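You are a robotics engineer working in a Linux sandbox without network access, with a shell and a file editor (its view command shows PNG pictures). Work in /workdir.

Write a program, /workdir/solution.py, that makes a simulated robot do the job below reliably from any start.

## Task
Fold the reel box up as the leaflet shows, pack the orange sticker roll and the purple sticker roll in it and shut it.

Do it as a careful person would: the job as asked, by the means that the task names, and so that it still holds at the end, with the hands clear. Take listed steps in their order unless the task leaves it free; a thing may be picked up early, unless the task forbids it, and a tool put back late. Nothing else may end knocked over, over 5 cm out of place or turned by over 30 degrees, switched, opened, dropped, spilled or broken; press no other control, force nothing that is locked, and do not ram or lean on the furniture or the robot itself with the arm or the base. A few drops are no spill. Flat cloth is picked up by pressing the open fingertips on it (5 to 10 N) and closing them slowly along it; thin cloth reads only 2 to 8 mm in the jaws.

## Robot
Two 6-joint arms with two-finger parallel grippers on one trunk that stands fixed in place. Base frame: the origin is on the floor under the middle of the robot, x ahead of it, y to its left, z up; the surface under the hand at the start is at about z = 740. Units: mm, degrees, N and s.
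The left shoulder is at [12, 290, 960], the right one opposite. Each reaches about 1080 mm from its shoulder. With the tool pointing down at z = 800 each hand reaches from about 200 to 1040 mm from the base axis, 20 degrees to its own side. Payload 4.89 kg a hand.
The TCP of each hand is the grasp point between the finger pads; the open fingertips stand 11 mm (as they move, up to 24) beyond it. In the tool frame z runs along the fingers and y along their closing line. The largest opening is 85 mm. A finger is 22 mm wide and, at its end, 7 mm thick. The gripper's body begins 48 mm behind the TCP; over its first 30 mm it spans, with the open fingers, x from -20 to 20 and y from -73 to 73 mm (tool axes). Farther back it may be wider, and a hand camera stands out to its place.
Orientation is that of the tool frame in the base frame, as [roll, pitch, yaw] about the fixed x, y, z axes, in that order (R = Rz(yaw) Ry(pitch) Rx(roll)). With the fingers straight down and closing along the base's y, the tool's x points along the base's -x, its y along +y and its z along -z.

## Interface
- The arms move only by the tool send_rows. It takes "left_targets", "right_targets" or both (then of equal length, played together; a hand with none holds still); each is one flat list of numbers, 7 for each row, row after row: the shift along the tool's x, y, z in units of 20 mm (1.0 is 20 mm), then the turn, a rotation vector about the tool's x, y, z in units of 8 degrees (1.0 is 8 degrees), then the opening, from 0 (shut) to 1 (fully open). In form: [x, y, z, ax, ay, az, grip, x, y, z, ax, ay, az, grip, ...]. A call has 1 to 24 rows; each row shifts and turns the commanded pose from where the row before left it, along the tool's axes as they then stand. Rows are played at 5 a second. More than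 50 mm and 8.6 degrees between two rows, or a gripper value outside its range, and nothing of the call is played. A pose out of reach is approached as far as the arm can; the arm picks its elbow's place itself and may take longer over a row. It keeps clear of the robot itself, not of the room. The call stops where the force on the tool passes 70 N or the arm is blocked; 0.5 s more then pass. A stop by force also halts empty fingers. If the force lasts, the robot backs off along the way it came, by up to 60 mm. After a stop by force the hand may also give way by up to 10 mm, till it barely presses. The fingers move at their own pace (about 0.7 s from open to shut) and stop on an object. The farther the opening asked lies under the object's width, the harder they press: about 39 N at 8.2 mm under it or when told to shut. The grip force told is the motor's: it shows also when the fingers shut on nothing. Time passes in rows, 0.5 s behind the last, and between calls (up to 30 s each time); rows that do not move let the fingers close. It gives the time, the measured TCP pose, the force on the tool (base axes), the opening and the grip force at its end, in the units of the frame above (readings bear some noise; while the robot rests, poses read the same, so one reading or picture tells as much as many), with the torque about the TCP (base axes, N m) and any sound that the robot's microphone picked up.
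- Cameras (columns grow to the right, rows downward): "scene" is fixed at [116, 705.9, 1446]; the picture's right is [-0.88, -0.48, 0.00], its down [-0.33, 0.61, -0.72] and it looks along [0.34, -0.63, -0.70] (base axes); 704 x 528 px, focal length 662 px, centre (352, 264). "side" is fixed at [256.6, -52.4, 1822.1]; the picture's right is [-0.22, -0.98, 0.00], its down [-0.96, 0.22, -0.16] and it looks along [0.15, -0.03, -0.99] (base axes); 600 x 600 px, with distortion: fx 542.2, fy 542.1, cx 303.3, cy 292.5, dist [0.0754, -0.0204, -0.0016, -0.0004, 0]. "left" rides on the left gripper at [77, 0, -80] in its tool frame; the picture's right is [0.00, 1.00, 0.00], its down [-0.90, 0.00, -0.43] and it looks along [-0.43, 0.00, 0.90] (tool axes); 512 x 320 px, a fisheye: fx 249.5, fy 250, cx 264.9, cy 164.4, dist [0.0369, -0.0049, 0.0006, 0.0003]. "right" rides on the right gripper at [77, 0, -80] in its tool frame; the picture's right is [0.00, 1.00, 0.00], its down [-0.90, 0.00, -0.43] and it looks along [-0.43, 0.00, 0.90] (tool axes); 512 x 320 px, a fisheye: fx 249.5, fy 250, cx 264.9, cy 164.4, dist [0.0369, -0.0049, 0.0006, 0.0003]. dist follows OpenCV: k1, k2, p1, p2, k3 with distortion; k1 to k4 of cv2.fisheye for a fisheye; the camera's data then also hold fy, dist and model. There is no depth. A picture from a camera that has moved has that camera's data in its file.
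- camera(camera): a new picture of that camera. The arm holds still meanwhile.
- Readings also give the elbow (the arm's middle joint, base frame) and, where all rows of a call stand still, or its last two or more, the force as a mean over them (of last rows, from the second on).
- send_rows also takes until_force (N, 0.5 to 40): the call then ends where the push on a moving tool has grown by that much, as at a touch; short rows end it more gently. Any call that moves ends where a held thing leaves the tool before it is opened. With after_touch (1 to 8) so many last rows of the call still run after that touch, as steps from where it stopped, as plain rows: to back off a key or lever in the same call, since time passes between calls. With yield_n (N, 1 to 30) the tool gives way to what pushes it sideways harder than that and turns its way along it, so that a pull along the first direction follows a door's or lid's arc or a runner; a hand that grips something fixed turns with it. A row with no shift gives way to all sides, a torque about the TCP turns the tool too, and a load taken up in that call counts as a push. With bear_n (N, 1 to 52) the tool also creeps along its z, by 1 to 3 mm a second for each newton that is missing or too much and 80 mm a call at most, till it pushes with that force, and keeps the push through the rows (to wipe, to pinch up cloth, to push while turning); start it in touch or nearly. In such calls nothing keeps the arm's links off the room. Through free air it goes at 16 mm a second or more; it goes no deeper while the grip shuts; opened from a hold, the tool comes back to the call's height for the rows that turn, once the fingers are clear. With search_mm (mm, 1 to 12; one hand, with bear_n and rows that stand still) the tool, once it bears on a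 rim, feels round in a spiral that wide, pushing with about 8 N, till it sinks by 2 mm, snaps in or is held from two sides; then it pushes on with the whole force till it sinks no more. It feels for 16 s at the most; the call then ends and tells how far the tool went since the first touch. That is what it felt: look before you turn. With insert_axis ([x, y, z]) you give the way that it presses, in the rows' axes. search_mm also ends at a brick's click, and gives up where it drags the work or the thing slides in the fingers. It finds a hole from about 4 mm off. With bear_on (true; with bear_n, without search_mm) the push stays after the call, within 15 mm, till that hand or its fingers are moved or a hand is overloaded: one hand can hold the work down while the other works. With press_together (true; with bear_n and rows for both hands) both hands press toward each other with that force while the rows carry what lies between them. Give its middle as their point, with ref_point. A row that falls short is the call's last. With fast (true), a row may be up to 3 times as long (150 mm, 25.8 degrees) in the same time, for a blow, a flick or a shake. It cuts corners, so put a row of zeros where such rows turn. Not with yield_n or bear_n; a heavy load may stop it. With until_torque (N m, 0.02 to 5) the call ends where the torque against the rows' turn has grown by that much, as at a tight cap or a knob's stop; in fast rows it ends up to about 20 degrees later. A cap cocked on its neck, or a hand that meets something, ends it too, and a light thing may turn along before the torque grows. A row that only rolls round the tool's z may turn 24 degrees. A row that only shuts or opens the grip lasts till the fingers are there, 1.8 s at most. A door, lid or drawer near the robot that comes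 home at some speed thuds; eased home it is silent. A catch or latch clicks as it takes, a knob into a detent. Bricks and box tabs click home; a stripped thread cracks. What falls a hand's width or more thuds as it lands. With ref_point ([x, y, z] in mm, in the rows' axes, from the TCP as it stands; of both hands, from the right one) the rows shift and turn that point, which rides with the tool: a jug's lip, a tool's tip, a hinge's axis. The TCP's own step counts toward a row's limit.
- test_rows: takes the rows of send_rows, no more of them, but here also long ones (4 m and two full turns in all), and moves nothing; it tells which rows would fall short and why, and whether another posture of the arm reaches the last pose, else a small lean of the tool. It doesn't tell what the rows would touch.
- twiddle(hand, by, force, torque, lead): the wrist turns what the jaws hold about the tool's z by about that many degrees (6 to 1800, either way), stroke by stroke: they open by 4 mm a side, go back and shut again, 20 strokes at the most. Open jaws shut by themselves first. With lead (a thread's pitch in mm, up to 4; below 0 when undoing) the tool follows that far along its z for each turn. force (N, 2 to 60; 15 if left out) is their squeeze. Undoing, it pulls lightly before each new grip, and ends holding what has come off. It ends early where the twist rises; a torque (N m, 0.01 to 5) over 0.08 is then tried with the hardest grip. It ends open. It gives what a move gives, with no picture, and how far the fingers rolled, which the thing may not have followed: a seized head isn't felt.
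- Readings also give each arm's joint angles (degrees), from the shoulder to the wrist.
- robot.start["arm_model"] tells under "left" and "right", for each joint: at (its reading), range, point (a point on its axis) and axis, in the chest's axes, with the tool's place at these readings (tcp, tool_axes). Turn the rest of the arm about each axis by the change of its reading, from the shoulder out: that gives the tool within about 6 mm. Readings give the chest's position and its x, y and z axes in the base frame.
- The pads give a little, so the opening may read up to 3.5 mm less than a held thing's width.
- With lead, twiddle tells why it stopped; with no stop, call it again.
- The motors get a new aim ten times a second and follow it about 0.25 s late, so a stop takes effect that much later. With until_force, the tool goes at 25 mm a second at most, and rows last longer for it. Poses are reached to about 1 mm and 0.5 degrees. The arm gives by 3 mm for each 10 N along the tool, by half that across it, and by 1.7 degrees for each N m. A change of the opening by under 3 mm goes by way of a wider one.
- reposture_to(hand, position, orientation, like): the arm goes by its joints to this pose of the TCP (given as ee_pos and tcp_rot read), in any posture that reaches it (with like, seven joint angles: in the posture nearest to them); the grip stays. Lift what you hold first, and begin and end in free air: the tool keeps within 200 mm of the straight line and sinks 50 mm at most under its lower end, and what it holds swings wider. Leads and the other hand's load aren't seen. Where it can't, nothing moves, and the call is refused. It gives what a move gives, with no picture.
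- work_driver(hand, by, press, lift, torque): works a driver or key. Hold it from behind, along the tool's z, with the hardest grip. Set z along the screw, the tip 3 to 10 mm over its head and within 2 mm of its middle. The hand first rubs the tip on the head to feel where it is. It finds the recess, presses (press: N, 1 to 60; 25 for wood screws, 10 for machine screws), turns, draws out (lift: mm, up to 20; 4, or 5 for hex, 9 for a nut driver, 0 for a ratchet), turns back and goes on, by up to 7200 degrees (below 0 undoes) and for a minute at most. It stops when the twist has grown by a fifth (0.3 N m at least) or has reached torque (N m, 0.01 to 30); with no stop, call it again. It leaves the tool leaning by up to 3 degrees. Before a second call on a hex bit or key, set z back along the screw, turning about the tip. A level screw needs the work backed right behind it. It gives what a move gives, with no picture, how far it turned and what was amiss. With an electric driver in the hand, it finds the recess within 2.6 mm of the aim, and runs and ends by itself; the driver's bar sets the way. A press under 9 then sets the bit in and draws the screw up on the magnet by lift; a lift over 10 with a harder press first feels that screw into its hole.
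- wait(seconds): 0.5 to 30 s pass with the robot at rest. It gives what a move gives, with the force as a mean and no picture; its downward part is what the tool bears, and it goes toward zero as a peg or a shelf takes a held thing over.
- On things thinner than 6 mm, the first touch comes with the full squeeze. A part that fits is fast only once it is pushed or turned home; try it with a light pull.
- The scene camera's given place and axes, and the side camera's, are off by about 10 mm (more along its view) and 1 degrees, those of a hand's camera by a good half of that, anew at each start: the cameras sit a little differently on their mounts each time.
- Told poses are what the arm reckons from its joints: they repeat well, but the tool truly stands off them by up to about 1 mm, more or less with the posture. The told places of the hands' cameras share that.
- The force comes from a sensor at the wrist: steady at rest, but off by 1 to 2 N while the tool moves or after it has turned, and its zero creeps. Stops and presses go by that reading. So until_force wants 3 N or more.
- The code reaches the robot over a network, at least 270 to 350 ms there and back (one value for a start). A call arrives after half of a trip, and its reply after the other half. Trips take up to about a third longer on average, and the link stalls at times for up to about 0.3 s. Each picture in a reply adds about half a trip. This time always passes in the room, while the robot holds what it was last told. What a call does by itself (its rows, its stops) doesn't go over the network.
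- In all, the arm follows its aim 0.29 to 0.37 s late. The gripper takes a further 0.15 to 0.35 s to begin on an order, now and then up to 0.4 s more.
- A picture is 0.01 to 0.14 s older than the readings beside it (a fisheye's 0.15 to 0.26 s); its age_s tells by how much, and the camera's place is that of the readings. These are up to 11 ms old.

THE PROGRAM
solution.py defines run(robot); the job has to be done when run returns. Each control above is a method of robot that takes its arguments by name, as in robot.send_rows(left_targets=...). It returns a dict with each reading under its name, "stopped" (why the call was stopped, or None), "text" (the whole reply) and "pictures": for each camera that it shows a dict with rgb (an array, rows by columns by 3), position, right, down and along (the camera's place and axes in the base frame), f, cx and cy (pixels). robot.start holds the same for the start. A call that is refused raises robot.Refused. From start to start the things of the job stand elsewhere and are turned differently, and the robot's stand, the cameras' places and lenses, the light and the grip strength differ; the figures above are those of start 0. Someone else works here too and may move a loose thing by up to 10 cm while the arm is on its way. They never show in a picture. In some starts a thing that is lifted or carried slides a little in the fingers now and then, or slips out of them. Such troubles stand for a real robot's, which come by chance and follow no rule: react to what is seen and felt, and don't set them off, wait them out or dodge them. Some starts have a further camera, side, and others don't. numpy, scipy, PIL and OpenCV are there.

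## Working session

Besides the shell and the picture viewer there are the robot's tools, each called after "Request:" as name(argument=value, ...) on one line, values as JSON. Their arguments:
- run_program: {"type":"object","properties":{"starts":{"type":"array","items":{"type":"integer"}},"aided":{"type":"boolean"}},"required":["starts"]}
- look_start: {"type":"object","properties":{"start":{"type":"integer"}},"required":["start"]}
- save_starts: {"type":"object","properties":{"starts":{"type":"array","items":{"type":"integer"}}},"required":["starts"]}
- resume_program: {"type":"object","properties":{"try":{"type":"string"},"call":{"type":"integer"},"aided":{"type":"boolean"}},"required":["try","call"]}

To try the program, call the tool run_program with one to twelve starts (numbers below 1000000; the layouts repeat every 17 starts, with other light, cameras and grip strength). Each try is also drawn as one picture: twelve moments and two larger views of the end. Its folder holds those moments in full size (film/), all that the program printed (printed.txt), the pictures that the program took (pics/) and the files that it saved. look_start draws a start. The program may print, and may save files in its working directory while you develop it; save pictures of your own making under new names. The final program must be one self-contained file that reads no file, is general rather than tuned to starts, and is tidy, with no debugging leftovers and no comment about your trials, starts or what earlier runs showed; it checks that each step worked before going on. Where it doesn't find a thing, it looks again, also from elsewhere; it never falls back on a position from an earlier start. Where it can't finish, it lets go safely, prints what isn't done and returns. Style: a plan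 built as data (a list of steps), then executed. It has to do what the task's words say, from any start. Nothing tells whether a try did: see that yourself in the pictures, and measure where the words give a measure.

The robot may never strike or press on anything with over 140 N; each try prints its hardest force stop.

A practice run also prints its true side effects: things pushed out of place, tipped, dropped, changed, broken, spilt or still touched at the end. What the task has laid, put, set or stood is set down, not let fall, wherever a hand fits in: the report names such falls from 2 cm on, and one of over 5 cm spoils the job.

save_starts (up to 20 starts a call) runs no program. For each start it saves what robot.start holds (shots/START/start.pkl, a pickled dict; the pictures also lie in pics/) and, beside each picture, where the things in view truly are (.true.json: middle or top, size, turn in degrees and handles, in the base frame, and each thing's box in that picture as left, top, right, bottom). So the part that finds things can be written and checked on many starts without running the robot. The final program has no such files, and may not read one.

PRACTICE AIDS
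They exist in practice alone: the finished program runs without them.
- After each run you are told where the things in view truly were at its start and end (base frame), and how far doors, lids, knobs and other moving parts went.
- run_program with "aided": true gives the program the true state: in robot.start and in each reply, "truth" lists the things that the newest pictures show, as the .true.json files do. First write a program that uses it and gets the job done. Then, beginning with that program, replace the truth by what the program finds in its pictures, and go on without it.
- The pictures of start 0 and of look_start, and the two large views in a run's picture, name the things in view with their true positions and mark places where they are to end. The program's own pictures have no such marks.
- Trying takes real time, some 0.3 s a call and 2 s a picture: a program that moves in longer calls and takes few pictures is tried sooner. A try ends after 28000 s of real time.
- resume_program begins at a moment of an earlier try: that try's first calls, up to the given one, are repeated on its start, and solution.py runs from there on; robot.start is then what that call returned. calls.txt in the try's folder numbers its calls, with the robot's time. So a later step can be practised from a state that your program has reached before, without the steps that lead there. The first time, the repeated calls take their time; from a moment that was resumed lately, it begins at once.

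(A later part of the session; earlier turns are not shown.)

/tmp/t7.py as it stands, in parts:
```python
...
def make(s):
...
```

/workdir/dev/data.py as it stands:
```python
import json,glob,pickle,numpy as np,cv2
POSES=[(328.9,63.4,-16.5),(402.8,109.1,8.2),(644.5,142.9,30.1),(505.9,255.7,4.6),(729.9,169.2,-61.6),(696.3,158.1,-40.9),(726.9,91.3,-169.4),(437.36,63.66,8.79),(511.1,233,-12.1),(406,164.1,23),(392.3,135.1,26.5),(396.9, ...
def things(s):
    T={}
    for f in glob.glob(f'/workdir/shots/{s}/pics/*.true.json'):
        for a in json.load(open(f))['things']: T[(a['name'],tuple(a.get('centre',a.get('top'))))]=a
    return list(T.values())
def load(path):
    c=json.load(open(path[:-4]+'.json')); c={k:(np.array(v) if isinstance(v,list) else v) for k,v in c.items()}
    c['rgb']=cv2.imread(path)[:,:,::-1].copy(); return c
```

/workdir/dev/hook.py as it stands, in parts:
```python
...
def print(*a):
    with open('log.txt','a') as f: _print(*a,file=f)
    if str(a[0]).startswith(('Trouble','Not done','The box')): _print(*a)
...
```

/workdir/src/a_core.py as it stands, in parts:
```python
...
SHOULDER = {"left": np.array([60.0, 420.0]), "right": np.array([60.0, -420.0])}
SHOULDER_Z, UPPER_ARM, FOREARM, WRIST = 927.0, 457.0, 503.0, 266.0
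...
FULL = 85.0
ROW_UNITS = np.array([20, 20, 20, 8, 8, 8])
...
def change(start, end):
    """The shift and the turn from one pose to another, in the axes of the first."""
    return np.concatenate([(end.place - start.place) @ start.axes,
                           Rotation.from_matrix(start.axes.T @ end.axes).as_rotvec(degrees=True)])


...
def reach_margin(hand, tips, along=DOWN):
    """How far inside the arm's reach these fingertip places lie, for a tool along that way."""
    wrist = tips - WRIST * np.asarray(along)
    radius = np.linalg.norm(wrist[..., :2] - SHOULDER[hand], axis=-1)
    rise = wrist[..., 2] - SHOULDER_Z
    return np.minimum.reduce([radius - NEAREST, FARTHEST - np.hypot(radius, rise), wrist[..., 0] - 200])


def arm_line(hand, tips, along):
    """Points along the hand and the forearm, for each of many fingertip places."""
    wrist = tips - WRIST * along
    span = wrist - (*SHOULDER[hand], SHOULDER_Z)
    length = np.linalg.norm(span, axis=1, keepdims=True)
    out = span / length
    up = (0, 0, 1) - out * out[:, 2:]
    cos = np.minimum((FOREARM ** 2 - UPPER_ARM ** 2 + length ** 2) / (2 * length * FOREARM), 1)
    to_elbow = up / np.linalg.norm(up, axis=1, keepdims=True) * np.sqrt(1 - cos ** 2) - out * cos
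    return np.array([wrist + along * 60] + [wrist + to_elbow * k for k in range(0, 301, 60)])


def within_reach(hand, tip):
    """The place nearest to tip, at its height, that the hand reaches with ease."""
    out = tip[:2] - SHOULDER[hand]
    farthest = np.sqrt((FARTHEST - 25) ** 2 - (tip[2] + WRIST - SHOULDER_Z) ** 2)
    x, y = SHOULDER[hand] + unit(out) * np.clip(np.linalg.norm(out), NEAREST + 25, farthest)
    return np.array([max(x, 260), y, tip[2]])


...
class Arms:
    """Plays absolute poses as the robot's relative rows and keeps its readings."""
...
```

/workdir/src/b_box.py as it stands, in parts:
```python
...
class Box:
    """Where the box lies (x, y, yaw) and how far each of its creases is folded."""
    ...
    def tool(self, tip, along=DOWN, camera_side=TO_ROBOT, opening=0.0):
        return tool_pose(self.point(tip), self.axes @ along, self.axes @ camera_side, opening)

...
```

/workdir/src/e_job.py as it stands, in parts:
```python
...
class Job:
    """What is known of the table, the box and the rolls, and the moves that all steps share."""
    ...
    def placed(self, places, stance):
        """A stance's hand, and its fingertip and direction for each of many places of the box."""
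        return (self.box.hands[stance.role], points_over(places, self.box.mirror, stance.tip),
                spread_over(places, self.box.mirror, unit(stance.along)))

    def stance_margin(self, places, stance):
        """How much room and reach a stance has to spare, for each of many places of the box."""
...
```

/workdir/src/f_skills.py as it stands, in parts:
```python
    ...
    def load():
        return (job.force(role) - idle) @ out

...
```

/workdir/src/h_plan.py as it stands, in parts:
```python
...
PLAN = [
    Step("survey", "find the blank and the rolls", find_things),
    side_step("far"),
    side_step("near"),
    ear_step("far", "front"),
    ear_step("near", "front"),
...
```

```bash
cd /workdir && cat src/f_skills.py src/g_pack.py
```

```text
# ----------------------------------------------------------------------- folding

FINGER = 11.0


def find_things(job):
    """Map the table, find the blank and the rolls, and learn how the cameras sit."""
    views = []
    for rows in SURVEYS:
        views += job.survey(rows)
        job.room = Room(views)
        job.box, agreement = fit_edges(views, find_box(views, job.box, job.room), reaches=(14, 10))
        if len(job.note_rolls(views)) == 2:
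            break
    for azimuth in (110, 180, 250):
        views += job.overview((*cs(azimuth), 0))
    job.box, agreement = fit_edges(views, job.box, (), list(job.cameras.values()), (14, 10, 6, 3, 3))
    if agreement < 0.8:
        raise Trouble("the blank is not clearly seen")
    job.room = Room(views)
    job.room.mark_obstacles(job.box)
    job.note_rolls(views)


def depth_of(name):
    panel = PANELS[name]
    return np.max((np.array(panel.outline) - panel.crease) @ panel.out)


def feel_table(job, worker):
    """Lower the fingertip gently till it touches the table; give the height at which it does."""
    def lower(height):
        job.move(**{worker.role: [job.box.tool((*worker.tip[:2], height), *worker[2:])]})

    idle = job.force(worker.role)[2]
    for height in np.arange(1, -5, -1.0):
        lower(height)
        if job.force(worker.role)[2] - idle > 1.8:
            break
    level = job.arms.tip(job.box.hands[worker.role])[2] - TABLE
    if level > 2.2:
        raise Trouble("the fingertip has landed on the card")
    lower(level + 0.3)
    return level


def lift_edge(job, worker, out, pose, force):
    """Press the fingertip against a flat panel's edge and take the edge up by friction.

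    pose gives the tool for an angle of the panel and a depth of the press.  Tells whether
    the edge has stayed on the finger, and how far the press has pushed the box.
    """
    role, idle, press = worker.role, job.force(worker.role), -1.0

    def load():
        return (job.force(role) - idle) @ out

    job.bear_down(OTHER[role], 45)
    while press < 15 and load() < force - 2:
        press += min((force + 1 - load()) / 2.5, 3.5)
        job.move(2, **{role: [pose(0, press)]})
    pushed = (tip_of(pose(0, 0)) - job.arms.tip(job.box.hands[role])) @ job.box.axes @ out
    job.move(**{role: [pose(angle, press) for angle in (*range(6, 55, 6), *[54] * 4)]})
    return load() > 2.5, max(pushed, 0)


def fold_up(job, worker, name, overbend, seconds):
    """Lift a panel by its edge, get under it, fold it well past its place and hold it there."""
    role, depth = worker.role, depth_of(name)
    crease, out = (np.array([*pair, 0.0]) for pair in PANELS[name][1:3])

    def finger(gap, height):
        return job.box.tool(crease + out * (gap + FINGER) + (0, 0, height), DOWN, worker.camera_side)

    def on_edge(angle, press):
        cos, sin = cs(angle)
        return finger((depth - press) * cos, level + (depth - 4) * sin)

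    def under_edge(angle):
        cos, sin = cs(angle)
        return finger((depth - 3) * cos + HALF_CARD * sin, max((depth - 5) * sin - 2, level + 1.5))

    def on_face(angle):
        cos, sin = cs(angle)
        radius = depth - (6 if name.endswith("side") else 8)
        return finger((depth if angle < 90 else radius) * cos + HALF_CARD * sin,
                      radius * sin + HALF_CARD * (1 - cos))

    level = feel_table(job, worker)
    for _ in range(3 if job.box.folds[name] < 14 else 0):
        lifted, pushed = lift_edge(job, worker, out, on_edge, 19)
        crease = crease - out * pushed * 0.8
        job.move(**{role: [finger(depth / 2, depth + 4), finger(depth + 8, depth), finger(depth + 8, 12)]})
        job.move(3, **{role: [finger(depth + 5, level + 1.5)]})
        if lifted:
            break
    job.move(**{role: [under_edge(angle) for angle in range(0, 49, 8)]
                + [on_face(angle) for angle in np.linspace(60, overbend, 14)]})
    job.arms.wait(seconds)
    job.move(**{role: [on_face(angle) for angle in np.linspace(min(overbend, 140), 50, 6)] + [finger(40, HOVER)]})


def ear_spot(side, end, angle):
    """Where the fingertip goes to hold an ear at that angle."""
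    cos, sin = cs(angle)
    outward = -40 * sin + HALF_CARD * cos + FINGER * np.clip(3 * cos, -1, 1)
    return SIGN[side] * (SIDE_X + 2 + outward), end * (EAR_Y + 40 * cos + HALF_CARD * sin + 12), 25


def fold_ear(job, worker, side, end):
    """Sweep an ear round, well past square, and hold it there."""
    def sweep(*angles):
        return [job.box.tool(ear_spot(side, end, angle)) for angle in np.linspace(*angles)]

    job.move(**{worker.role: sweep(-30, 160, 16)})
    job.arms.wait(3)
    job.move(**{worker.role: sweep(160, 100, 4) + [job.box.tool((*ear_spot(side, end, 100)[:2], HOVER))]})


def square_side(job, worker, side):
    """Push a side upright, which folding its ears has leant outward."""
    def finger(gap):
        return job.box.tool((SIGN[side] * (SIDE_X + HALF_CARD + FINGER + gap), 0, worker.tip[2]))

    job.move(8, **{worker.role: [finger(-2)] * 6 + [finger(15)]})


def lift_front(job, worker):
    """Lift the front wall a little by one of its side edges, where the strip cannot buckle."""
    sign, radius = np.sign(worker.tip[0]), FRONT_Y - worker.tip[1]

    def on_edge(angle, press):
        cos, sin = cs(angle)
        return job.box.tool((sign * (SIDE_X + FINGER - press), FRONT_Y - radius * cos, level + radius * sin))

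    level = feel_table(job, worker)
    lift_edge(job, worker, (sign, 0, 0), on_edge, 16)
    job.move(4, front=[on_edge(54, -10)])


def raise_front(job, worker):
    """Get the finger under the front strip's end, fold the wall up and the strip in over it."""
    def finger(gap, height):
        return job.box.tool((0, FRONT_Y - FINGER - gap, height), DOWN, TO_FRONT)

    def under_end(angle):
        cos, sin = cs(angle)
        return finger(93 * cos + HALF_CARD * sin, 93 * sin - np.interp(angle, [50, 90], [15, 24]))

    job.move(12, front=[finger(96, worker.tip[2])] + [under_end(angle) for angle in range(20, 101, 10)]
             + [finger(-25, 60), finger(-25, 52)])
    job.arms.wait(5)
    job.move(front=[finger(0, 70), finger(30, 70), finger(70, 70), finger(80, 120)])


def astride(outer_y, inner_z, lean, opening=33):
    """Open fingers astride the front wall, by the outer tip's y and the inner tip's height."""
    cos, sin = cs(lean)
    return (0, outer_y + opening * cos / 2, inner_z - opening * sin / 2), (0, sin, -cos), TO_ROBOT, opening


def roll_over(job, worker):
    """Turn the inner wall down over the ears, pinch it to the wall and press its tabs home."""
    def poses(*rows):
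        return [job.box.tool(*astride(*row)) for row in rows]

    def on_top(height, opening=0):
        return job.box.tool((0, WALL_TOP_Y, height), opening=opening)

    clicks = job.arms.clicks
    job.move(10, front=poses((-170, 68, 20), (-130, 78, 20), (-105, 72, 20), (-90, 62, 20), (-82, 54, 20)))
    job.move(4, 4, front=poses((-81, 45, 15), (-81, 38, 8), (-81, 30, 0), (-81, 8, 0)))
    job.move(front=[pose for opening in (26, 20, 14) for pose in poses((-81, 8, 0, opening)) * 4]
             + [on_top(8, 4)] * 5)
    job.arms.wait(2)
    job.move(front=[on_top(8, 30)] * 5)
    job.move(20, front=[on_top(70, 30)] + [on_top(70)] * 5 + [on_top(55)])
    job.move(2, front=[on_top(41)])
    job.arms.wait(3)
    if job.arms.clicks == clicks and job.arms.tip(job.box.hands["front"])[2] > TABLE + 52:
        raise Trouble("the tabs have not gone home")


def at_flap(slope, flap_slope, opening, depth=12, chord=WALL + LID):
    """Fingers over the flap, with the lid's front edge at that slope from the base's back edge."""
    (cos, sin), (flap_cos, flap_sin) = cs(slope), cs(flap_slope)
    tip = 0, BACK_Y + chord * cos + depth * flap_cos, HALF_CARD + chord * sin + depth * flap_sin
    return tip, (0, -flap_cos, -flap_sin), TO_ROBOT, opening


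def raise_back(job, worker):
    """Pinch the flap and draw the lid up, taut, so that the back wall's crease takes the fold."""
    def pose(slope, *grip):
        return job.box.tool(*at_flap(slope, np.interp(slope, [4, 90], [65, 125]), *grip))

    folds = job.box.folds
    start = max(folds["back wall"] + folds["lid"] * LID / (WALL + LID), 0)
    job.move(lid=[pose(start, 40, 90), pose(start, 40, 50)])
    job.move(8, lid=[pose(start, 40)] + [pose(start, 0)] * 7)
    if job.arms.width(job.box.hands["lid"]) < 1:
        raise Trouble("the fingers have missed the flap")
    job.move(15, lid=[pose(slope, 0, 14) for slope in np.linspace(start + 10, 88, 9)])
    job.arms.wait(5)
    job.move(15, lid=[pose(slope, 0) for slope in (80, 70, 60, 52)])
    job.move(lid=[pose(52, 40)] * 5 + [pose(52, 40, 70)])


def behind_lid(slope, radius=78, lean=38, wall=90, gap=0):
    """Shut fingers on the lid's outer face, the lid at that slope and the back wall at that angle."""
    (cos, sin), (tilt_cos, tilt_sin) = cs(slope), cs(slope + lean)
    off, up = HALF_CARD + FINGER * abs(tilt_sin) + gap, radius + FINGER * tilt_cos
    tip = (0, BACK_Y + WALL * cs(wall)[0] + up * cos + off * sin,
           HALF_CARD + WALL * cs(wall)[1] + up * sin - off * cos)
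    return tip, (0, -cs(lean)[1], -cs(lean)[0]), TO_LID


def shut(job, worker):
    """Push the lid over, bend the flap in, guide it behind the front wall and press the lid down."""
    def push(*where):
        return job.box.tool(*behind_lid(*where))

    def guide(y, z):
        return job.box.tool((0, y, z), (0, cs(15)[1], -cs(15)[0]), TO_FRONT)

    def on_flap(slope, angle, depth, gap=0):
        (cos, sin), (flap_cos, flap_sin), off = cs(slope), cs(slope + angle), HALF_CARD + gap
        return guide(BACK_Y + LID * cos + depth * flap_cos + off * flap_sin - FINGER * cs(15)[0],
                     WALL + HALF_CARD + LID * sin + depth * flap_sin - off * flap_cos - FINGER * cs(15)[1])

    wall = min(job.box.folds["back wall"], 45)
    slope = min(wall + job.box.folds["lid"], 50)
    job.move(lid=[push(slope, 140, 45, wall, 35), push(slope, 80, 45, wall, 15)])
    job.move(10, 5, lid=[push(55, 80, 45, 50), push(75, 80, 40, 68), push(100, 78, 38, 88),
                         push(115, 75), push(130, 73), push(140, 76), push(152)])
    job.move(front=[guide(WALL_TOP_Y, 58), guide(-130, 60), guide(-140, 140)])
    job.arms.wait(0.5)
    held_at = job.box.origin
    job.box, _ = fit_edges(job.views([job.box.hands["front"]]),
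                           job.box.folded({"back wall": 90, "lid": 60}), ["lid", "flap"], trust=5)
    radius = 78 - np.clip(job.box.local(held_at)[1], 0, 6)
    job.move(front=[on_flap(152, 45, 32, 15)])
    job.move(6, front=[on_flap(152, angle, depth) for angle, depth in ((65, 32), (75, 31), (90, 29), (104, 27))])
    job.move(4, front=[on_flap(slope, 104, 26) for slope in (157, 162, 166)] + [guide(-78.5, 56)] * 3,
             lid=[push(slope, radius) for slope in (157, 162, 166, 169, 172, 174)])
    job.move(10, front=[guide(-90, 60), guide(-130, 90)])
    job.move(2, lid=[push(178, radius), push(181.3, radius)])
    job.arms.wait(2)
    job.move(lid=[push(160)])


# ----------------------------------------------------------------------- packing

GRASP_OPENING, GRASP_HEIGHT, LOW_CARRY, HIGH_CARRY = 76, 4, 32, 70


def roll_pose(spot, height, azimuth, lean, opening):
    """The pose that holds a roll at spot with the fingertips at that height over the table."""
    side = np.array([*cs(azimuth), 0])
    along = DOWN - side * np.tan(np.radians(lean))
    tip = np.array([*spot, TABLE + height]) + side * (GRASP_HEIGHT - ROLL_HEIGHT / 2) * np.tan(np.radians(lean))
    return tool_pose(tip, along, side, 2 * ROLL_RADIUS)._replace(opening=opening)


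def choose_grasp(job, colour):
    """The hand, azimuth and lean that leave the fingers and the hand most room at a roll."""
    spot, rim = job.rolls[colour], job.box.rim()[0]
    others = [other for name, other in job.rolls.items() if name != colour]
    lean = 12 if look_up(job.room.clear, spot) < 130 else 0
    fingers = [(x, y, 15) for x in (-11, 11) for y in (-50, 50)]
    body = [(0, -73, -50), (0, 73, -50), (100, -30, -80), (100, 30, -80), (-70, -30, -85), (-70, 30, -85)]

    def merit(grasp):
        hand, azimuth = grasp
        pose = roll_pose(spot, GRASP_HEIGHT, azimuth, lean, GRASP_OPENING)
        low, high = (pose.place + np.array(points) @ pose.axes.T for points in (fingers, body))
        gaps = [25, look_up(job.room.clear, np.vstack([low, high])).min(),
                np.linalg.norm(np.vstack([low, high])[:, None] - rim, axis=2).min(),
                *(np.linalg.norm(low[:, :2] - other, axis=1).min() - ROLL_RADIUS for other in others)]
        reach = reach_margin(hand, np.array([*spot, TABLE + HOVER]), pose.axes[:, 2])
        return (min(gaps) + 2 * min(reach, 12) - abs(azimuth - 180) / 40
                - np.linalg.norm(spot - SHOULDER[hand]) / 100)

    return *max(((hand, azimuth) for hand in HANDS for azimuth in range(105, 256, 15)), key=merit), lean


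def seek_roll(job, colour):
    if colour not in job.rolls and not any(colour in job.note_rolls(job.survey(rows)) for rows in SURVEYS):
        raise Trouble(f"the {colour} roll is not in sight")


def spot_in_box(job, colour):
    return job.box.local(np.array([*job.rolls[colour], TABLE]))[:2]


def stowed(job, colour):
    """Whether a roll is seen in the box, leaving room for the other if that is still to come."""
    if colour not in job.rolls:
        return False
    spot = np.abs(spot_in_box(job, colour))
    return spot.max() < 52 and (spot[0] > 20 or bool(job.packed))


def pick_roll(job, colour):
    """Hover over a roll till it is seen to lie under the hand, then grip it."""
    arms, spot = job.arms, job.rolls[colour]
    hand, azimuth, lean = choose_grasp(job, colour)
    role = "lid" if hand == job.box.hands["lid"] else "front"
    opening = GRASP_OPENING - 10 * (np.abs(spot_in_box(job, colour)).max() < SIDE_X)
    job.stand_aside(OTHER[role], (spot[1], job.box.place[1]))
    del job.rolls[colour]

    def pose(height, opening=opening):
        return roll_pose(spot, height, azimuth, lean, opening)

    for heights in ((280, 150), (60,)):
        if not arms.travel({hand: [pose(height) for height in heights]}):
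            raise Trouble(f"the {colour} roll is out of reach")
        expected, spot = spot, find_roll(job.views([hand]), colour, job.room)
        if spot is None or np.linalg.norm(spot - expected) > 15:
            raise Trouble(f"the {colour} roll has moved")
    if arms.move({hand: [pose(55), pose(GRASP_HEIGHT)]}, until_force=6):
        raise Trouble("something lies under a finger")
    arms.move({hand: [pose(GRASP_HEIGHT, 0)] * 7})
    if abs(arms.width(hand) - 2 * ROLL_RADIUS) > 7:
        raise Trouble(f"the fingers have missed the {colour} roll")
    return role, spot, azimuth, lean


def carry_path(start, goal):
    """Spots and heights that lead from start round the lid and over a wall to goal (box frame)."""
    x, y = start
    path = [(x, y, LOW_CARRY if max(abs(x), abs(y)) > 140 else HIGH_CARRY)]
    if y > 50 and np.hypot(x, y) > 80:
        x = np.copysign(max(abs(x), 170), x)
        path += [(x, y, LOW_CARRY), (x, 0, LOW_CARRY)]
        y = 0
    scale = min(140 / max(abs(x), abs(y), 1), 1)
    return path + [(x * scale, y * scale, path[-1][2]), (x * scale, y * scale, HIGH_CARRY), (*goal, HIGH_CARRY)]


def carry_in(job, colour, goal):
    """Carry a roll low to the box and set it down on the box's floor."""
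    role, spot, azimuth, lean = pick_roll(job, colour)
    arms, box, hand = job.arms, job.box, job.box.hands[role]
    square = np.degrees(np.arctan2(*(box.axes @ TO_ROBOT)[1::-1]))

    def pose(x, y, height, heading=square):
        return roll_pose(box.point((x, y, 0))[:2], height, heading, lean, 0)

    path = carry_path(box.local(np.array([*spot, TABLE]))[:2], goal)
    floor = GRASP_HEIGHT + 2 * HALF_CARD
    arms.move({hand: [pose(*point, azimuth) for point in path[:-1]] + [pose(*path[-1])]}, step=25, swing=6)
    arms.wait(0.5)
    try:
        job.glance(role)
        if arms.move({hand: [pose(*goal, floor + 14)]}, until_force=5):
            raise Trouble(f"the {colour} roll meets something in the box")
    except Trouble:
        arms.move({hand: [pose(*goal, HIGH_CARRY)] + [pose(*point[:2], HIGH_CARRY, azimuth)
                                                      for point in path[-2::-1]]}, step=25)
        raise
    arms.move({hand: [pose(*goal, floor - 2)]}, step=2, until_force=4)
    arms.move({hand: [arms.shifted(hand, opening=2 * ROLL_RADIUS + 10)] * 5})
    job.rise(150, [hand])


def pack(job, colour):
    """Put a roll into the box, beside the other one, and see that it lies there."""
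    seek_roll(job, colour)
    if not stowed(job, colour):
        taken = spot_in_box(job, job.packed[0])[0] if job.packed else -32
        carry_in(job, colour, (-np.sign(taken) * np.clip(64 - abs(taken), 30, 41), 0))
        job.look()
        if not stowed(job, colour):
            raise Trouble(f"the {colour} roll does not lie in the box")
    job.packed.append(colour)
```

```bash
cd /workdir && cat /tmp/t7.py; cat build.py; cat dev/hook.py; cat sm.sh lg.sh; ls runs | tail -12; ls dev
```

```text
import sys,time; sys.path.insert(0,'/workdir/dev')
from data import *
exec(''.join(open(f).read() for f in sorted(glob.glob('/workdir/src/*.py'))))
np.set_printoptions(precision=0,suppress=True,linewidth=200)
def make(s):
    j=Job.__new__(Job); j.box=Box(POSES[s]); j.packed=[]; T=things(s)
    j.rolls={str(i):np.array(a['centre'][:2]) for i,a in enumerate(T) if a['name']=='sticker roll'}
    R=Room.__new__(Room); m=np.zeros(GRID.shape[:2],np.uint8); info=''
    for a in T:
        if not a['name'].startswith(('reel box','sticker')):
            c=a.get('centre',a.get('top')); info+=f" {a['name']}{np.array(c)}{np.array(a.get('size'))}"
            if a['name']=='leaflet':
                L=(GRID-[*c[:2],0])@turn((0,0,1),a['yaw']); m|=(abs(L[...,0])<a['size'][0]/2)&(abs(L[...,1])<a['size'][1]/2)
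    m[0,0]=1; R.clear=distance_to(m); R.inside=np.full(m.shape,200.); j.room=R
    return j,info
if __name__=='__main__':
  for s in range(17):
    t=time.time()
    j,info=make(s); print(s,j.box.place,np.array([j.margin(st)[0] for st in PLAN if st.ways]),)
    if s in (4,5,10):
        j.box=j.box.folded({'far side':94}); h,p=j.best_move(PLAN[2:]); print('   ',h.role,p,time.time()-t,np.array([j.margin(st,p[None])[0] for st in PLAN if st.ways]))
import sys,glob,base64,zlib,py_compile
# build.py final | dev [stop] | resume RUN CALL [stop] ; extra files after --
a=sys.argv[1:]; extra=a[a.index('--')+1:] if '--' in a else []; a=a[:a.index('--')] if '--' in a else a
s=''.join(open(f).read() for f in sorted(glob.glob('src/*.py')))
if a[0]!='final':
    res=None; call=0
    if a[0]=='resume':
        call=int(a[2]); res=base64.b64encode(zlib.compress(open(glob.glob(f'runs/{a[1]}*/state_{call}.pkl')[0],'rb').read())).decode(); a=a[2:]
    s+=f'\nRESUME={res!r}\nCALL0={call}\nSTOP={a[1] if len(a)>1 else 0}\n'+open('dev/hook.py').read()+''.join(open(f).read() for f in extra)
open('solution.py','w').write(s); py_compile.compile('solution.py',doraise=True); print(len(s.split('\n')),'lines')


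# ---- development hook
import traceback as _tb, pickle as _pk, json as _js
_print=print
def print(*a):
    with open('log.txt','a') as f: _print(*a,file=f)
    if str(a[0]).startswith(('Trouble','Not done','The box')): _print(*a)
np.set_printoptions(precision=1,suppress=True,linewidth=200)
class _Proxy:
    def __init__(s,r): s.r=r; s.start=r.start; s.Refused=r.Refused; s.T={}; s.n=CALL0; s.t=0; s.note(r.start); s.n=CALL0
    def note(s,r):
        s.n+=1; s.t=r.get('t',s.t)
        for a in r.get('truth') or []: s.T[a['name'].replace('reel box ','')]=a
        odd=[l[:200] for l in r.get('text','').split('\n') if l and not l.startswith(('stops so far','taken','left_','right_','chest','t:','left joints','right joints'))]
        if odd and r is not s.start: print('   TEXT',s.n,s.t,odd)
        return r
    def __getattr__(s,k): return lambda **kw:s.note(getattr(s.r,k)(**kw))
def _truth(job,name):
    m={'far':'right','near':'left'} if job.box.mirror>0 else {'far':'left','near':'right'}
    n=' '.join(m.get(w,w) for w in name.split()).replace('wing','lid wing').replace('flap','lid flap')
    return job.arms.robot.T.get(n,{}).get('now',np.nan)
def _wrap():
    look,slide,perform,fit,meas=Job.look,Job.slide,Job.perform,fit_edges,measure
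    def measure2(v,b,c):
        r=meas(v,b,c); _S['q']=r[1]
        if r[1]<.9: print('   low agreement',round(r[1],2),r[0].place,{k:round(r[0].folds[k]) for k in c})
        return r
    globals()['measure']=measure2
    def look2(s,c={}):
        look(s,c); b=s.arms.robot.T.get('reel box'); e=s.box.place-[*b['centre'][:2],b['yaw']] if b else ''
        print(f"  look q{_S['q']:.2f}",s.box.place,e,*[f"{''.join(w[0] for w in k.split())}={s.box.folds[k]:.0f}/{_truth(s,k):.0f}" for k in c])
    def slide2(s,h,p): print('  slide',h.role,round(h.tip[0]),s.box.place,'->',p); slide(s,h,p)
    def perform2(s,steps):
        r=s.arms.robot; i=_S['n']-len(steps)
        print(f'# {i} {steps[0].name} call {r.n} t {r.t:.0f}', s.margin(steps[0]).round() if steps[0].ways else '')
        if i: _pk.dump(dict(i=i,todo=[x.name for x in steps],place=s.box.place,folds=s.box.folds,rolls=s.rolls,packed=s.packed,cams={h:vars(c) for h,c in s.cameras.items()},aim={h:tuple(p) for h,p in s.arms.aim.items()},clear=np.uint8(np.minimum(s.room.clear,250)),inside=np.int8(np.clip(s.room.inside,-120,120))),open(f'state_{r.n}.pkl','wb'))
        perform(s,steps)
    def glance2(s,role):
        def fit2(*a,**k):
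            r=fit(*a,**k); print(f'  glance q{r[1]:.2f}',r[0].place-s.box.place); return r
        globals()['fit_edges']=fit2
        try: glance(s,role)
        finally: globals()['fit_edges']=fit
    glance=Job.glance
    Job.look,Job.slide,Job.perform,Job.glance=look2,slide2,perform2,glance2
    if RESUME:
        import base64,zlib
        st=_pk.loads(zlib.decompress(base64.b64decode(RESUME))); init=Job.__init__
        def init2(s,r):
            init(s,r); s.box=Box(st['place'],st['folds']); s.rolls=st['rolls']; s.packed=st['packed']
            for h in HANDS: vars(s.cameras[h]).update(st['cams'][h]); s.arms.aim[h]=Pose(*st['aim'][h])
            s.room=Room.__new__(Room); s.room.clear=np.float32(st['clear']); s.room.inside=np.float32(st['inside'])
        Job.__init__=init2
    if STOP: del PLAN[STOP:]
    _S['n']=len(PLAN)
    if RESUME: PLAN[:]=[x for x in PLAN if x.name in st['todo']] if 'todo' in st else PLAN[st['i']+(st['i']>9):]
_S={}; _run=run
def run(robot):
    _wrap()
    try: _run(_Proxy(robot))
    except Exception: print('Trouble: crash',_tb.format_exc()[-900:])
#!/bin/bash
# one line per step
for d in runs/$1*; do echo $d; python3 - $d/log.txt <<'PY'
import sys,re
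out=[]
for l in open(sys.argv[1]):
    l=re.sub(r'\s+',' ',l).strip()
    if l.startswith('Done'): continue
    if l.startswith('#'):
        m=re.match(r'# (\d+) (.*) call (\d+) t (\d+) ?(.*)',l); w=[x for x in m[2].split() if x not in('the','fold','up','in','and')]
        out.append(f"{' '.join(w[:3])} @{m[3]} {m[5].replace('.','')}")
    elif l.startswith('glance'):
        q=float(l[8:12])
        if q<.8: out[-1]+=' |'+l
    elif l.startswith('look'):
        m=re.match(r'look q(\S+) (\[.*?\]) ?(\[.*?\])?(.*)',l); e=max(abs(float(v)) for v in m[3][1:-1].split()) if m[3] else 0
        out[-1]+=(f' q{m[1]}' if float(m[1])<.9 else '')+(f' ERR{m[3]}' if 2<e<358 else '')+(m[4].replace('/nan','') or ' '+m[2])
    elif 'as much as was asked' in l: out[-1]+=' touch'
    elif 'heard' in l: out[-1]+=' '+l[l.index('heard'):-2]
    else: out[-1]+=' |'+re.sub(r"Trouble with '.*?'",'TROUBLE',l)[:170]
print('\n'.join(out))
PY
done
#!/bin/bash
d=$(ls -d runs/* | tail -1); [ -n "$1" ] && d=$(ls -d runs/$1* | tail -1); echo $d
grep -v "^Done" $d/log.txt | sed 's/ e\[[^]]*\]//g; s/  */ /g; s/; the commanded pose.*//' | cut -c1-${W:-150}
040_start6
041_start6
042_start0
043_start0
044_start6
045_start1
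045_start5
045_start9
046_start10
046_start12
046_start2
046_start5
base.py
d1.py
data.py
e1.py
e10.py
e11.py
e12.py
e13.py
e2.py
e3.py
e4.py
e5.py
e6.py
e7.py
e8.py
e9.py
hook.py
ops.py
ops2.py
ops3.py
p1.py
split.py
verbose.py
```

```bash
cd /workdir && cat > /tmp/t8.py <<'E'
exec(open('/tmp/t7.py').read().split("if __name__")[0])
def gaps(j,way,places):
    holder=arm_line(*j.placed(places,way[1]))
    d=np.min([np.linalg.norm(arm_line(*j.placed(places,s))[:,None]-holder,axis=-1) for s in (way[0],*way[2:])],axis=0)[...,0]
    hh=d[:2,:2].min(); d[:2,:2]=999
    return hh,d.min()
for s in range(17):
    j,info=make(s); P=j.box.place[None]
    print(s,j.box.place,j.box.mirror)
    print('   '+' | '.join(st.name.replace('fold ','').replace('the ','').replace('up ','').replace('in ','')[:12]+' '+' '.join('%s%.0f/%.0f/%.0f'%(w[0].role[0],min(j.stance_margin(P,x)[0] for x in w),*gaps(j,w,P)) for w in st.ways) for st in PLAN if st.ways and ('side' in st.name and 'upright' not in st.name or 'wing' in st.name or 'back' in st.name)))
E
python3 /tmp/t8.py; python3 - <<'E'
import pickle
s=pickle.load(open('/workdir/shots/0/start.pkl','rb'))
import json
print(s['arm_model']['left'])
E
```

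```text
0 [329.  63. -16.] 1
   far side f27/162/206 l2/162/198 | near side f-14/162/147 l-14/162/185 | far back ear l44/351/379 f48/175/201 | near back ea l-10/351/397 f29/175/172 | far wing l53/167/201 | near wing l-45/167/214 | raise back w l89/153/135
1 [403. 109.   8.] 1
   far side f37/162/203 l61/162/206 | near side f55/162/165 l55/162/167 | far back ear l70/351/389 f14/175/210 | near back ea l7/351/379 f14/175/182 | far wing l88/167/211 | near wing l-62/167/202 | raise back w l18/153/135
2 [644. 143.  30.] 1
   far side f-43/162/161 l165/162/208 | near side f131/162/173 l26/162/123 | far back ear l73/351/377 f-63/175/199 | near back ea l73/351/343 f117/175/196 | far wing l103/167/216 | near wing l56/167/177 | raise back w l93/153/140
3 [506. 256.   5.] 1
   far side f1/162/201 l200/162/191 | near side f116/162/134 l69/162/171 | far back ear l79/351/372 f-76/175/198 | near back ea l30/351/387 f27/175/161 | far wing l69/167/194 | near wing l20/167/208 | raise back w l169/153/148
4 [730. 169. -62.] 1
   far side f18/162/178 l76/162/114 | near side f-31/162/12 l134/162/212 | far back ear l15/351/214 f-100/175/163 | near back ea l134/351/315 f-135/175/21 | far wing l-48/167/48 | near wing l-31/167/180 | raise back w l-152/153/158
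5 [696. 158. -41.] 1
   far side f15/162/194 l81/162/144 | near side f45/162/46 l134/162/198 | far back ear l53/351/296 f-93/175/181 | near back ea l105/351/360 f-77/175/84 | far wing l-2/167/113 | near wing l-8/167/200 | raise back w l-25/153/155
6 [ 727.   91. -169.] -1
   far side f43/162/191 l-62/162/178 | near side f25/162/147 l29/162/158 | far back ear l-13/351/371 f-13/175/217 | near back ea l24/351/372 f24/175/178 | far wing l11/167/195 | near wing l15/167/196 | raise back w l4/153/140
7 [437.  64.   9.] 1
   far side f93/162/200 l103/162/207 | near side f90/162/168 l90/162/162 | far back ear l91/351/389 f51/175/213 | near back ea l64/351/374 f51/175/187 | far wing l132/167/214 | near wing l-8/167/199 | raise back w l32/153/133
8 [511. 233. -12.] 1
   far side f45/162/200 l191/162/182 | near side f121/162/116 l67/162/185 | far back ear l99/351/363 f-50/175/191 | near back ea l68/351/382 f12/175/144 | far wing l72/167/186 | near wing l54/167/217 | raise back w l199/153/149
9 [406. 164.  23.] 1
   far side f7/162/193 l109/162/212 | near side f68/162/170 l68/162/155 | far back ear l77/351/388 f-56/175/214 | near back ea l-16/351/370 f-56/175/187 | far wing l26/167/216 | near wing l-101/167/195 | raise back w l-60/153/135
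10 [392. 135.  26.] 1
   far side f20/162/191 l79/162/212 | near side f58/162/175 l58/162/148 | far back ear l68/351/384 f-86/175/217 | near back ea l4/351/366 f-86/175/196 | far wing l6/167/220 | near wing l-88/167/192 | raise back w l-114/153/132
11 [397. 118. -10.] 1
   far side f-4/162/205 l-4/162/195 | near side f50/162/143 l50/162/181 | far back ear l8/351/377 f8/175/200 | near back ea l-1/351/393 f80/175/168 | far wing l12/167/198 | near wing l-27/167/212 | raise back w l134/153/138
12 [433. 136. -18.] 1
   far side f2/162/203 l2/162/187 | near side f91/162/127 l55/162/187 | far back ear l-28/351/368 f-28/175/194 | near back ea l32/351/388 f121/175/153 | far wing l43/167/191 | near wing l37/167/217 | raise back w l104/153/141
13 [349. 150. -12.] 1
   far side f-17/162/205 l29/162/195 | near side f3/162/139 l0/162/187 | far back ear l88/351/375 f66/175/195 | near back ea l-56/351/397 f39/175/159 | far wing l93/167/195 | near wing l-71/167/216 | raise back w l116/153/139
14 [409. 242. -14.] 1
   far side f8/162/198 l24/162/185 | near side f64/162/120 l-27/162/190 | far back ear l12/351/364 f6/175/187 | near back ea l-30/351/381 f42/175/142 | far wing l-5/167/186 | near wing l-2/167/215 | raise back w l127/153/146
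15 [427. 147.  -8.] 1
   far side f46/162/205 l55/162/193 | near side f79/162/138 l56/162/180 | far back ear l51/351/375 f64/175/198 | near back ea l7/351/393 f106/175/164 | far wing l139/167/196 | near wing l-10/167/212 | raise back w l167/153/140
16 [402. 170. -25.] 1
   far side f4/162/199 l4/162/184 | near side f65/162/119 l3/162/194 | far back ear l-5/351/363 f-5/175/188 | near back ea l3/351/381 f95/175/142 | far wing l-18/167/186 | near wing l30/167/216 | raise back w l90/153/142
{'at': [20.17, 14.26, 0.0, 95.57, 109.81, 89.98, 20.19], 'range': [[-170.0, 170.0], [-95.0, 112.0], [0.0, 0.0], [2.0, 164.0], [-66.0, 273.0], [-170.0, 170.0], [-175.0, 175.0]], 'point': [[60.0, 420.0, 0.0], [12.4, 290.5, 0.0], [12.4, 290.5, 0.0], [155.9, 377.3, 411.9], [502.0, 250.2, 278.9], [458.2, 130.9, 278.9], [552.0, 96.4, 178.8]], 'axis': [[0.0, 0.0, -1.0], [0.3449, 0.9387, 0.0], [0.0, 0.0, 0.0], [0.3449, 0.9387, 0.0], [-0.3449, -0.9387, 0.0], [0.9387, -0.3449, -0.0004], [0.0005, 0.0002, 1.0]], 'slides': [False, False, False, False, False, False, False], 'tcp': [551.9, 96.4, 36.8], 'tool_axes': [[-1.0, -0.0003, 0.0005], [-0.0003, 1.0, -0.0002], [-0.0005, -0.0002, -1.0]]}
```

```bash
cd /workdir && grep -n -A8 "far side" runs/046_start5/log.txt | head -30 | cut -c1-260; python3 - <<'E'
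import pickle
s=pickle.load(open('/workdir/shots/0/start.pkl','rb'))
print(s['arm_model']['right'])
E
python3 - <<'E'
s=open('/workdir/src/a_core.py').read()
a=s.index('def arm_line'); b=s.index('def within_reach')
new='''def arm_line(hand, tips, along):
    """Points along the hand, the wrist's links and the forearm, for each of many fingertip places."""
    side, wrist = 1 if hand == "left" else -1, tips - WRIST * along
    x, y = (wrist[:, :2] - SHOULDER[hand]).T
    heading = np.arctan2(y, x) + side * np.arcsin(WRIST_ASIDE / np.maximum(np.hypot(x, y), WRIST_ASIDE))
    across = np.column_stack([-np.sin(heading), np.cos(heading), np.zeros(len(tips))])
    ahead = np.cross(along, across)
    bend = wrist - WRIST_AHEAD * ahead / np.linalg.norm(ahead, axis=1, keepdims=True)
    forearm = bend + side * WRIST_ASIDE * across
    return np.array([wrist + along * 60, *np.linspace(wrist, bend, 3), *np.linspace(bend, forearm, 3)[1:],
                     forearm - 70 * np.cross(across, (0, 0, 1))])


'''
open('/tmp/arm_new.py','w').write('WRIST_ASIDE,WRIST_AHEAD=134.0,100.0\n'+new.replace('arm_line','arm_line2'))
E
cat > dev/cal.py <<'E'

def run(robot):
    rng=np.random.default_rng(1); A=Arms(robot); j=Job(robot); n=0
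    steps=[s for s in PLAN if s.ways]
    out=[]
    while n<260:
        j.box=Box((rng.uniform(400,750),rng.uniform(-50,250),rng.uniform(-65,45)+180*(rng.random()<.2)))
        st=steps[rng.integers(len(steps))]; way=st.ways[rng.integers(len(st.ways))]; P=j.box.place[None]
        w=[way[0],*way[2:]]; w=w[rng.integers(len(w))]; pair=(w,way[1])
        if min(reach_margin(*j.placed(P,s))[0] for s in pair)<15: continue
        g2=np.linalg.norm(arm_line2(*j.placed(P,pair[0]))[:,None]-arm_line2(*j.placed(P,pair[1])),axis=-1).min()
        g1=np.linalg.norm(arm_line(*j.placed(P,pair[0]))[:,None]-arm_line(*j.placed(P,pair[1])),axis=-1).min()
        if not 50<g2<165 : continue
        n+=1; T={}
        for s in pair:
            h=j.box.hands[s.role]; p=j.box.tool(*s[1:]); p0=p._replace(place=p.place+(0,0,60))
            T[h+'_targets']=[float(v) for a,b in ((A.aim[h],p0),(p0,p)) for v in (*change(a,b)/ROW_UNITS,b.opening/FULL)]
        try: t=robot.test_rows(**T)['text']
        except Exception as e: t='REFUSED '+str(e)
        out.append((st.name,j.box.place.tolist(),[tuple(s) for s in pair],float(g1),float(g2),t))
    _pk.dump(out,open('cal.pkl','wb'))
E
cat /tmp/arm_new.py >> dev/cal.py; python3 build.py dev -- dev/cal.py
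```

```text
3:# 1 fold up the far side call 20 t 25 [32.]
4-  glance q0.95 [0.3 0.2 0.1]
5-   TEXT 37 61.4 ['left hand out of reach, approached as far as the arm can: row 20 (row 20: the arm would meet the other arm; short by 6.0 mm and 0.0 degrees)', 'the left forearm leant on something, up to 12 N']
6-   TEXT 38 72.2 ['the left forearm leant on something, up to 13 N']
7-   TEXT 39 74.7 ['the left forearm leant on something, up to 7 N']
8-  look q0.99 [696.  159.7 -41. ] [0.  0.7 0. ] fs=85/84 ffe=-0/-0 fbe=-1/-0
9:Done: fold up the far side
10-# 2 fold up the near side call 46 t 84 [13.]
11-  glance q0.97 [ 0.9 -0.1  0.1]
12-  look q0.99 [698.7 158.9 -40.9] [0.7 0.9 0.1] ns=95/95 nfe=-41/-41 nbe=-42/-41
13-Done: fold up the near side
14-# 3 fold in the far front ear call 72 t 142 [37.]
15-  glance q0.85 [ 0.9 -0.9  0. ]
16-  look q0.99 [698.8 159.1 -40.9] [-0.2  1.1  0.1] ffe=91/88 fs=78/78
17-Done: fold in the far front ear
--
30:# 7 set the far side upright call 124 t 262 [100.]
31-  glance q0.93 [ 0.3 -0.1  0.1]
32-  look q0.99 [700.3 158.8 -40.4] [ 0.3  0.8 -0.4] fs=85/84
33:Done: set the far side upright
34-# 8 set the near side upright call 135 t 284 [109.]
35-  glance q0.97 [ 0.8 -0.3 -0.1]
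36-  look q0.99 [700.3 158.6 -40.4] [ 0.3  0.6 -0.4] ns=92/92
37-Done: set the near side upright
38-# 9 lift the front strip off the table call 146 t 309 [68.]
39-  glance q0.90 [ 0.7 -0.7  0.1]
40-  look q0.99 [701.2 160.8 -42.6] [0.2 0.8 0.4] fw=22/22
41-Done: lift the front strip off the table
{'at': [-10.69, -4.85, 0.0, 103.98, 99.22, 90.16, -10.75], 'range': [[-170.0, 170.0], [-95.0, 112.0], [0.0, 0.0], [2.0, 164.0], [-66.0, 273.0], [-170.0, 170.0], [-175.0, 175.0]], 'point': [[60.0, -420.0, 0.0], [85.6, -284.4, 0.0], [85.6, -284.4, 0.0], [26.0, -406.5, 423.5], [406.3, -478.3, 361.3], [429.9, -353.5, 361.3], [528.2, -372.3, 261.5]], 'axis': [[0.0, 0.0, 1.0], [0.1856, 0.9826, 0.0], [0.0, 0.0, 0.0], [0.1856, 0.9826, 0.0], [-0.1856, -0.9826, 0.0], [-0.9826, 0.1856, -0.0017], [0.0011, -0.0031, -1.0]], 'slides': [False, False, False, False, False, False, False], 'tcp': [528.4, -372.8, 119.4], 'tool_axes': [[-1.0, -0.0009, -0.0011], [-0.0009, 1.0, -0.0031], [0.0011, -0.0031, -1.0]]}
1399 lines
```

Request:
run_program(starts=[0], aided=true)

```text
start 0: the program ran to its end; ended at 95 s after 260 calls; force stops 0; side effects: none; picture: runs/047_start0/film.png
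truly, at the start (base frame, mm): reel box middle [329.0, 63.0, 741.0], turned -17.0 degrees; sticker roll middle [436.0, -152.0, 750.0], turned -94.0 degrees; reel box inside top [329.0, 65.0, 743.0], turned -17.0 degrees; sticker roll middle [472.0, -287.0, 750.0], turned -150.0 degrees; leaflet middle [707.0, 197.0, 873.0], turned -108.0 degrees; reel box right back ear middle [452.0, 134.0, 741.0], turned to 0.0 degrees (shut 90.0, open 0.0); reel box right side middle [423.0, 35.0, 741.0], turned to -0.0 degrees (shut 90.0, open 0.0); reel box right lid wing middle [471.0, 234.0, 741.0], turned to 0.0 degrees (shut 90.0, open 0.0); reel box back wall middle [358.0, 162.0, 741.0], turned to -0.0 degrees (shut 90.0, open 0.0); reel box right front ear middle [393.0, -65.0, 741.0], turned to -0.0 degrees (shut 90.0, open 0.0); reel box lid middle [386.0, 256.0, 741.0], turned to 0.0 degrees (shut 90.0, open 0.0); reel box front wall middle [299.0, -36.0, 741.0], turned to -0.0 degrees (shut 90.0, open 0.0); reel box lid flap middle [413.0, 346.0, 741.0], turned to 0.0 degrees (shut 90.0, open 0.0); reel box left back ear middle [264.0, 190.0, 741.0], turned to 0.0 degrees (shut 90.0, open 0.0); reel box wall top middle [292.0, -62.0, 741.0], turned to -0.0 degrees (shut 90.0, open 0.0); reel box left lid wing middle [303.0, 284.0, 741.0], turned to 0.0 degrees (shut 90.0, open 0.0)
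truly, at the end (base frame, mm): reel box middle [329.0, 63.0, 741.0], turned -17.0 degrees; sticker roll middle [436.0, -152.0, 750.0], turned -94.0 degrees; reel box inside top [329.0, 65.0, 743.0], turned -17.0 degrees; sticker roll middle [472.0, -287.0, 750.0], turned -150.0 degrees; leaflet middle [707.0, 197.0, 873.0], turned -108.0 degrees; reel box right back ear middle [452.0, 134.0, 741.0], turned to 0.0 degrees (shut 90.0, open 0.0); reel box right side middle [423.0, 35.0, 741.0], turned to -0.0 degrees (shut 90.0, open 0.0); reel box right lid wing middle [471.0, 234.0, 741.0], turned to 0.0 degrees (shut 90.0, open 0.0); reel box back wall middle [358.0, 162.0, 741.0], turned to -0.0 degrees (shut 90.0, open 0.0); reel box right front ear middle [393.0, -65.0, 741.0], turned to -0.0 degrees (shut 90.0, open 0.0); reel box lid middle [386.0, 256.0, 741.0], turned to 0.0 degrees (shut 90.0, open 0.0); reel box front wall middle [299.0, -36.0, 741.0], turned to -0.0 degrees (shut 90.0, open 0.0); reel box lid flap middle [413.0, 346.0, 741.0], turned to 0.0 degrees (shut 90.0, open 0.0); reel box left back ear middle [264.0, 190.0, 741.0], turned to 0.0 degrees (shut 90.0, open 0.0); reel box wall top middle [292.0, -62.0, 741.0], turned to -0.0 degrees (shut 90.0, open 0.0); reel box left lid wing middle [303.0, 284.0, 741.0], turned to 0.0 degrees (shut 90.0, open 0.0)
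truly, parts that move: reel box right back ear turns from 90 (shut) to 0 (open) degrees: 0 at the start, 0 to 0 on the way, 0 at the end; reel box right side turns from 90 (shut) to 0 (open) degrees: -0 at the start, -0 to -0 on the way, -0 at the end; reel box right lid wing turns from 90 (shut) to 0 (open) degrees: 0 at the start, 0 to 0 on the way, 0 at the end; reel box back wall turns from 90 (shut) to 0 (open) degrees: -0 at the start, -0 to -0 on the way, -0 at the end; reel box right front ear turns from 90 (shut) to 0 (open) degrees: -0 at the start, -0 to -0 on the way, -0 at the end; reel box lid turns from 90 (shut) to 0 (open) degrees: 0 at the start, 0 to 0 on the way, 0 at the end; reel box front wall turns from 90 (shut) to 0 (open) degrees: -0 at the start, -0 to -0 on the way, -0 at the end; reel box lid flap turns from 90 (shut) to 0 (open) degrees: 0 at the start, 0 to 0 on the way, 0 at the end
```

```bash
cd /workdir && cat > /tmp/t9.py <<'E'
import pickle,numpy as np,collections
o=pickle.load(open('runs/047_start0/cal.pkl','rb'))
print(collections.Counter(x[5][:60] for x in o).most_common(6)); print([x[5] for x in o if 'meet' in x[5]][0])
bad=np.array(['other arm' in x[5] for x in o]); g=np.array([x[3:5] for x in o])
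for k in (0,1):
    print([(lo,int((bad&(g[:,k]>=lo)&(g[:,k]<lo+10)).sum()),int(((g[:,k]>=lo)&(g[:,k]<lo+10)).sum())) for lo in range(40,200,10)])
for x,b in sorted(zip(o,bad),key=lambda e:-e[0][4]):
    if b and x[4]>95: print(x[0],np.round(x[1]),x[2][0][0],round(x[3]),round(x[4]),x[5][:150].replace('\n',' '))
E
python3 /tmp/t9.py
```

```text
[('every row is in reach', 231), ('left hand would fall short: row 2 (row 2: the arm would meet', 12), ('left hand would fall short: row 1, 2 (row 1: the arm would m', 6), ('right hand would fall short: row 1, 2 (row 1: the arm would ', 4), ('left hand would fall short: row 1 (row 1: the arm would meet', 4), ('right hand would fall short: row 1 (row 1: joint 3 at its en', 1)]
right hand would fall short: row 1, 2 (row 1: the arm would meet the other arm; short by 14.0 mm and 0.0 degrees; no clear posture reaches the last pose from here; it does with the tool turned by [6.0, -14.0, 0.0] degrees about the base axes)
[(40, 0, 0), (50, 2, 2), (60, 2, 2), (70, 1, 2), (80, 3, 4), (90, 2, 3), (100, 3, 4), (110, 1, 8), (120, 0, 12), (130, 0, 30), (140, 4, 25), (150, 2, 26), (160, 2, 102), (170, 0, 14), (180, 0, 8), (190, 1, 13)]
[(40, 0, 0), (50, 0, 0), (60, 1, 1), (70, 0, 0), (80, 11, 11), (90, 3, 4), (100, 9, 19), (110, 2, 11), (120, 0, 23), (130, 0, 21), (140, 1, 27), (150, 0, 76), (160, 0, 67), (170, 0, 0), (180, 0, 0), (190, 0, 0)]
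fold in the near back ear [411. 176.  11.] front 197 147 right hand would fall short: row 1, 2 (row 1: the arm would meet the other arm; short by 29.0 mm and 0.0 degrees; another posture of the arm reaches t
fold up the far side [732.  95. -59.] lid 99 119 right hand would fall short: row 1 (row 1: the arm would meet the other arm; short by 142.0 mm and 16.0 degrees; no clear posture reaches the last pos
fold up the far side [711.  81. -61.] lid 101 117 left hand would fall short: row 1 (row 1: the arm would meet the other arm; short by 64.0 mm and 12.0 degrees; another posture of the arm reaches the 
fold up the far side [615.  25. -54.] lid 151 105 left hand would fall short: row 1, 2 (row 1: the arm would meet the other arm; short by 11.0 mm and 3.0 degrees; another posture of the arm reaches th
fold up the far side [718. 135. -44.] lid 149 104 left hand would fall short: row 2 (row 2: the arm would meet the other arm; short by 53.0 mm and 0.0 degrees; another posture of the arm reaches the l
fold up the far wing [557. 229. -59.] lid 152 104 left hand would fall short: row 2 (row 2: the arm would meet the other arm; short by 44.0 mm and 0.0 degrees; another posture of the arm reaches the l
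fold up the far side [732. 203. 123.] front 144 103 left hand would fall short: row 2 (row 2: the arm would meet the other arm; short by 51.0 mm and 0.0 degrees; another posture of the arm reaches the l
fold up the far side [651. 139. -63.] lid 141 103 left hand would fall short: row 1 (row 1: the arm would meet the other arm; short by 27.0 mm and 10.0 degrees; another posture of the arm reaches the 
fold up the far side [500. 176. 132.] front 162 103 left hand would fall short: row 1, 2 (row 1: the arm would meet the other arm; short by 10.0 mm and 3.0 degrees; another posture of the arm reaches th
fold up the far side [424. 144. -58.] lid 160 102 left hand would fall short: row 1, 2 (row 1: the arm would meet the other arm; short by 14.0 mm and 5.0 degrees; another posture of the arm reaches th
fold up the far side [706.  76. -56.] lid 142 102 left hand would fall short: row 1, 2 (row 1: the arm would meet the other arm; short by 18.0 mm and 4.0 degrees; another posture of the arm reaches th
fold in the near back ear [543. -38. -61.] front 97 102 left hand would fall short: row 2 (row 2: the arm would meet the other arm; short by 41.0 mm and 0.0 degrees; another posture of the arm reaches the l
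```

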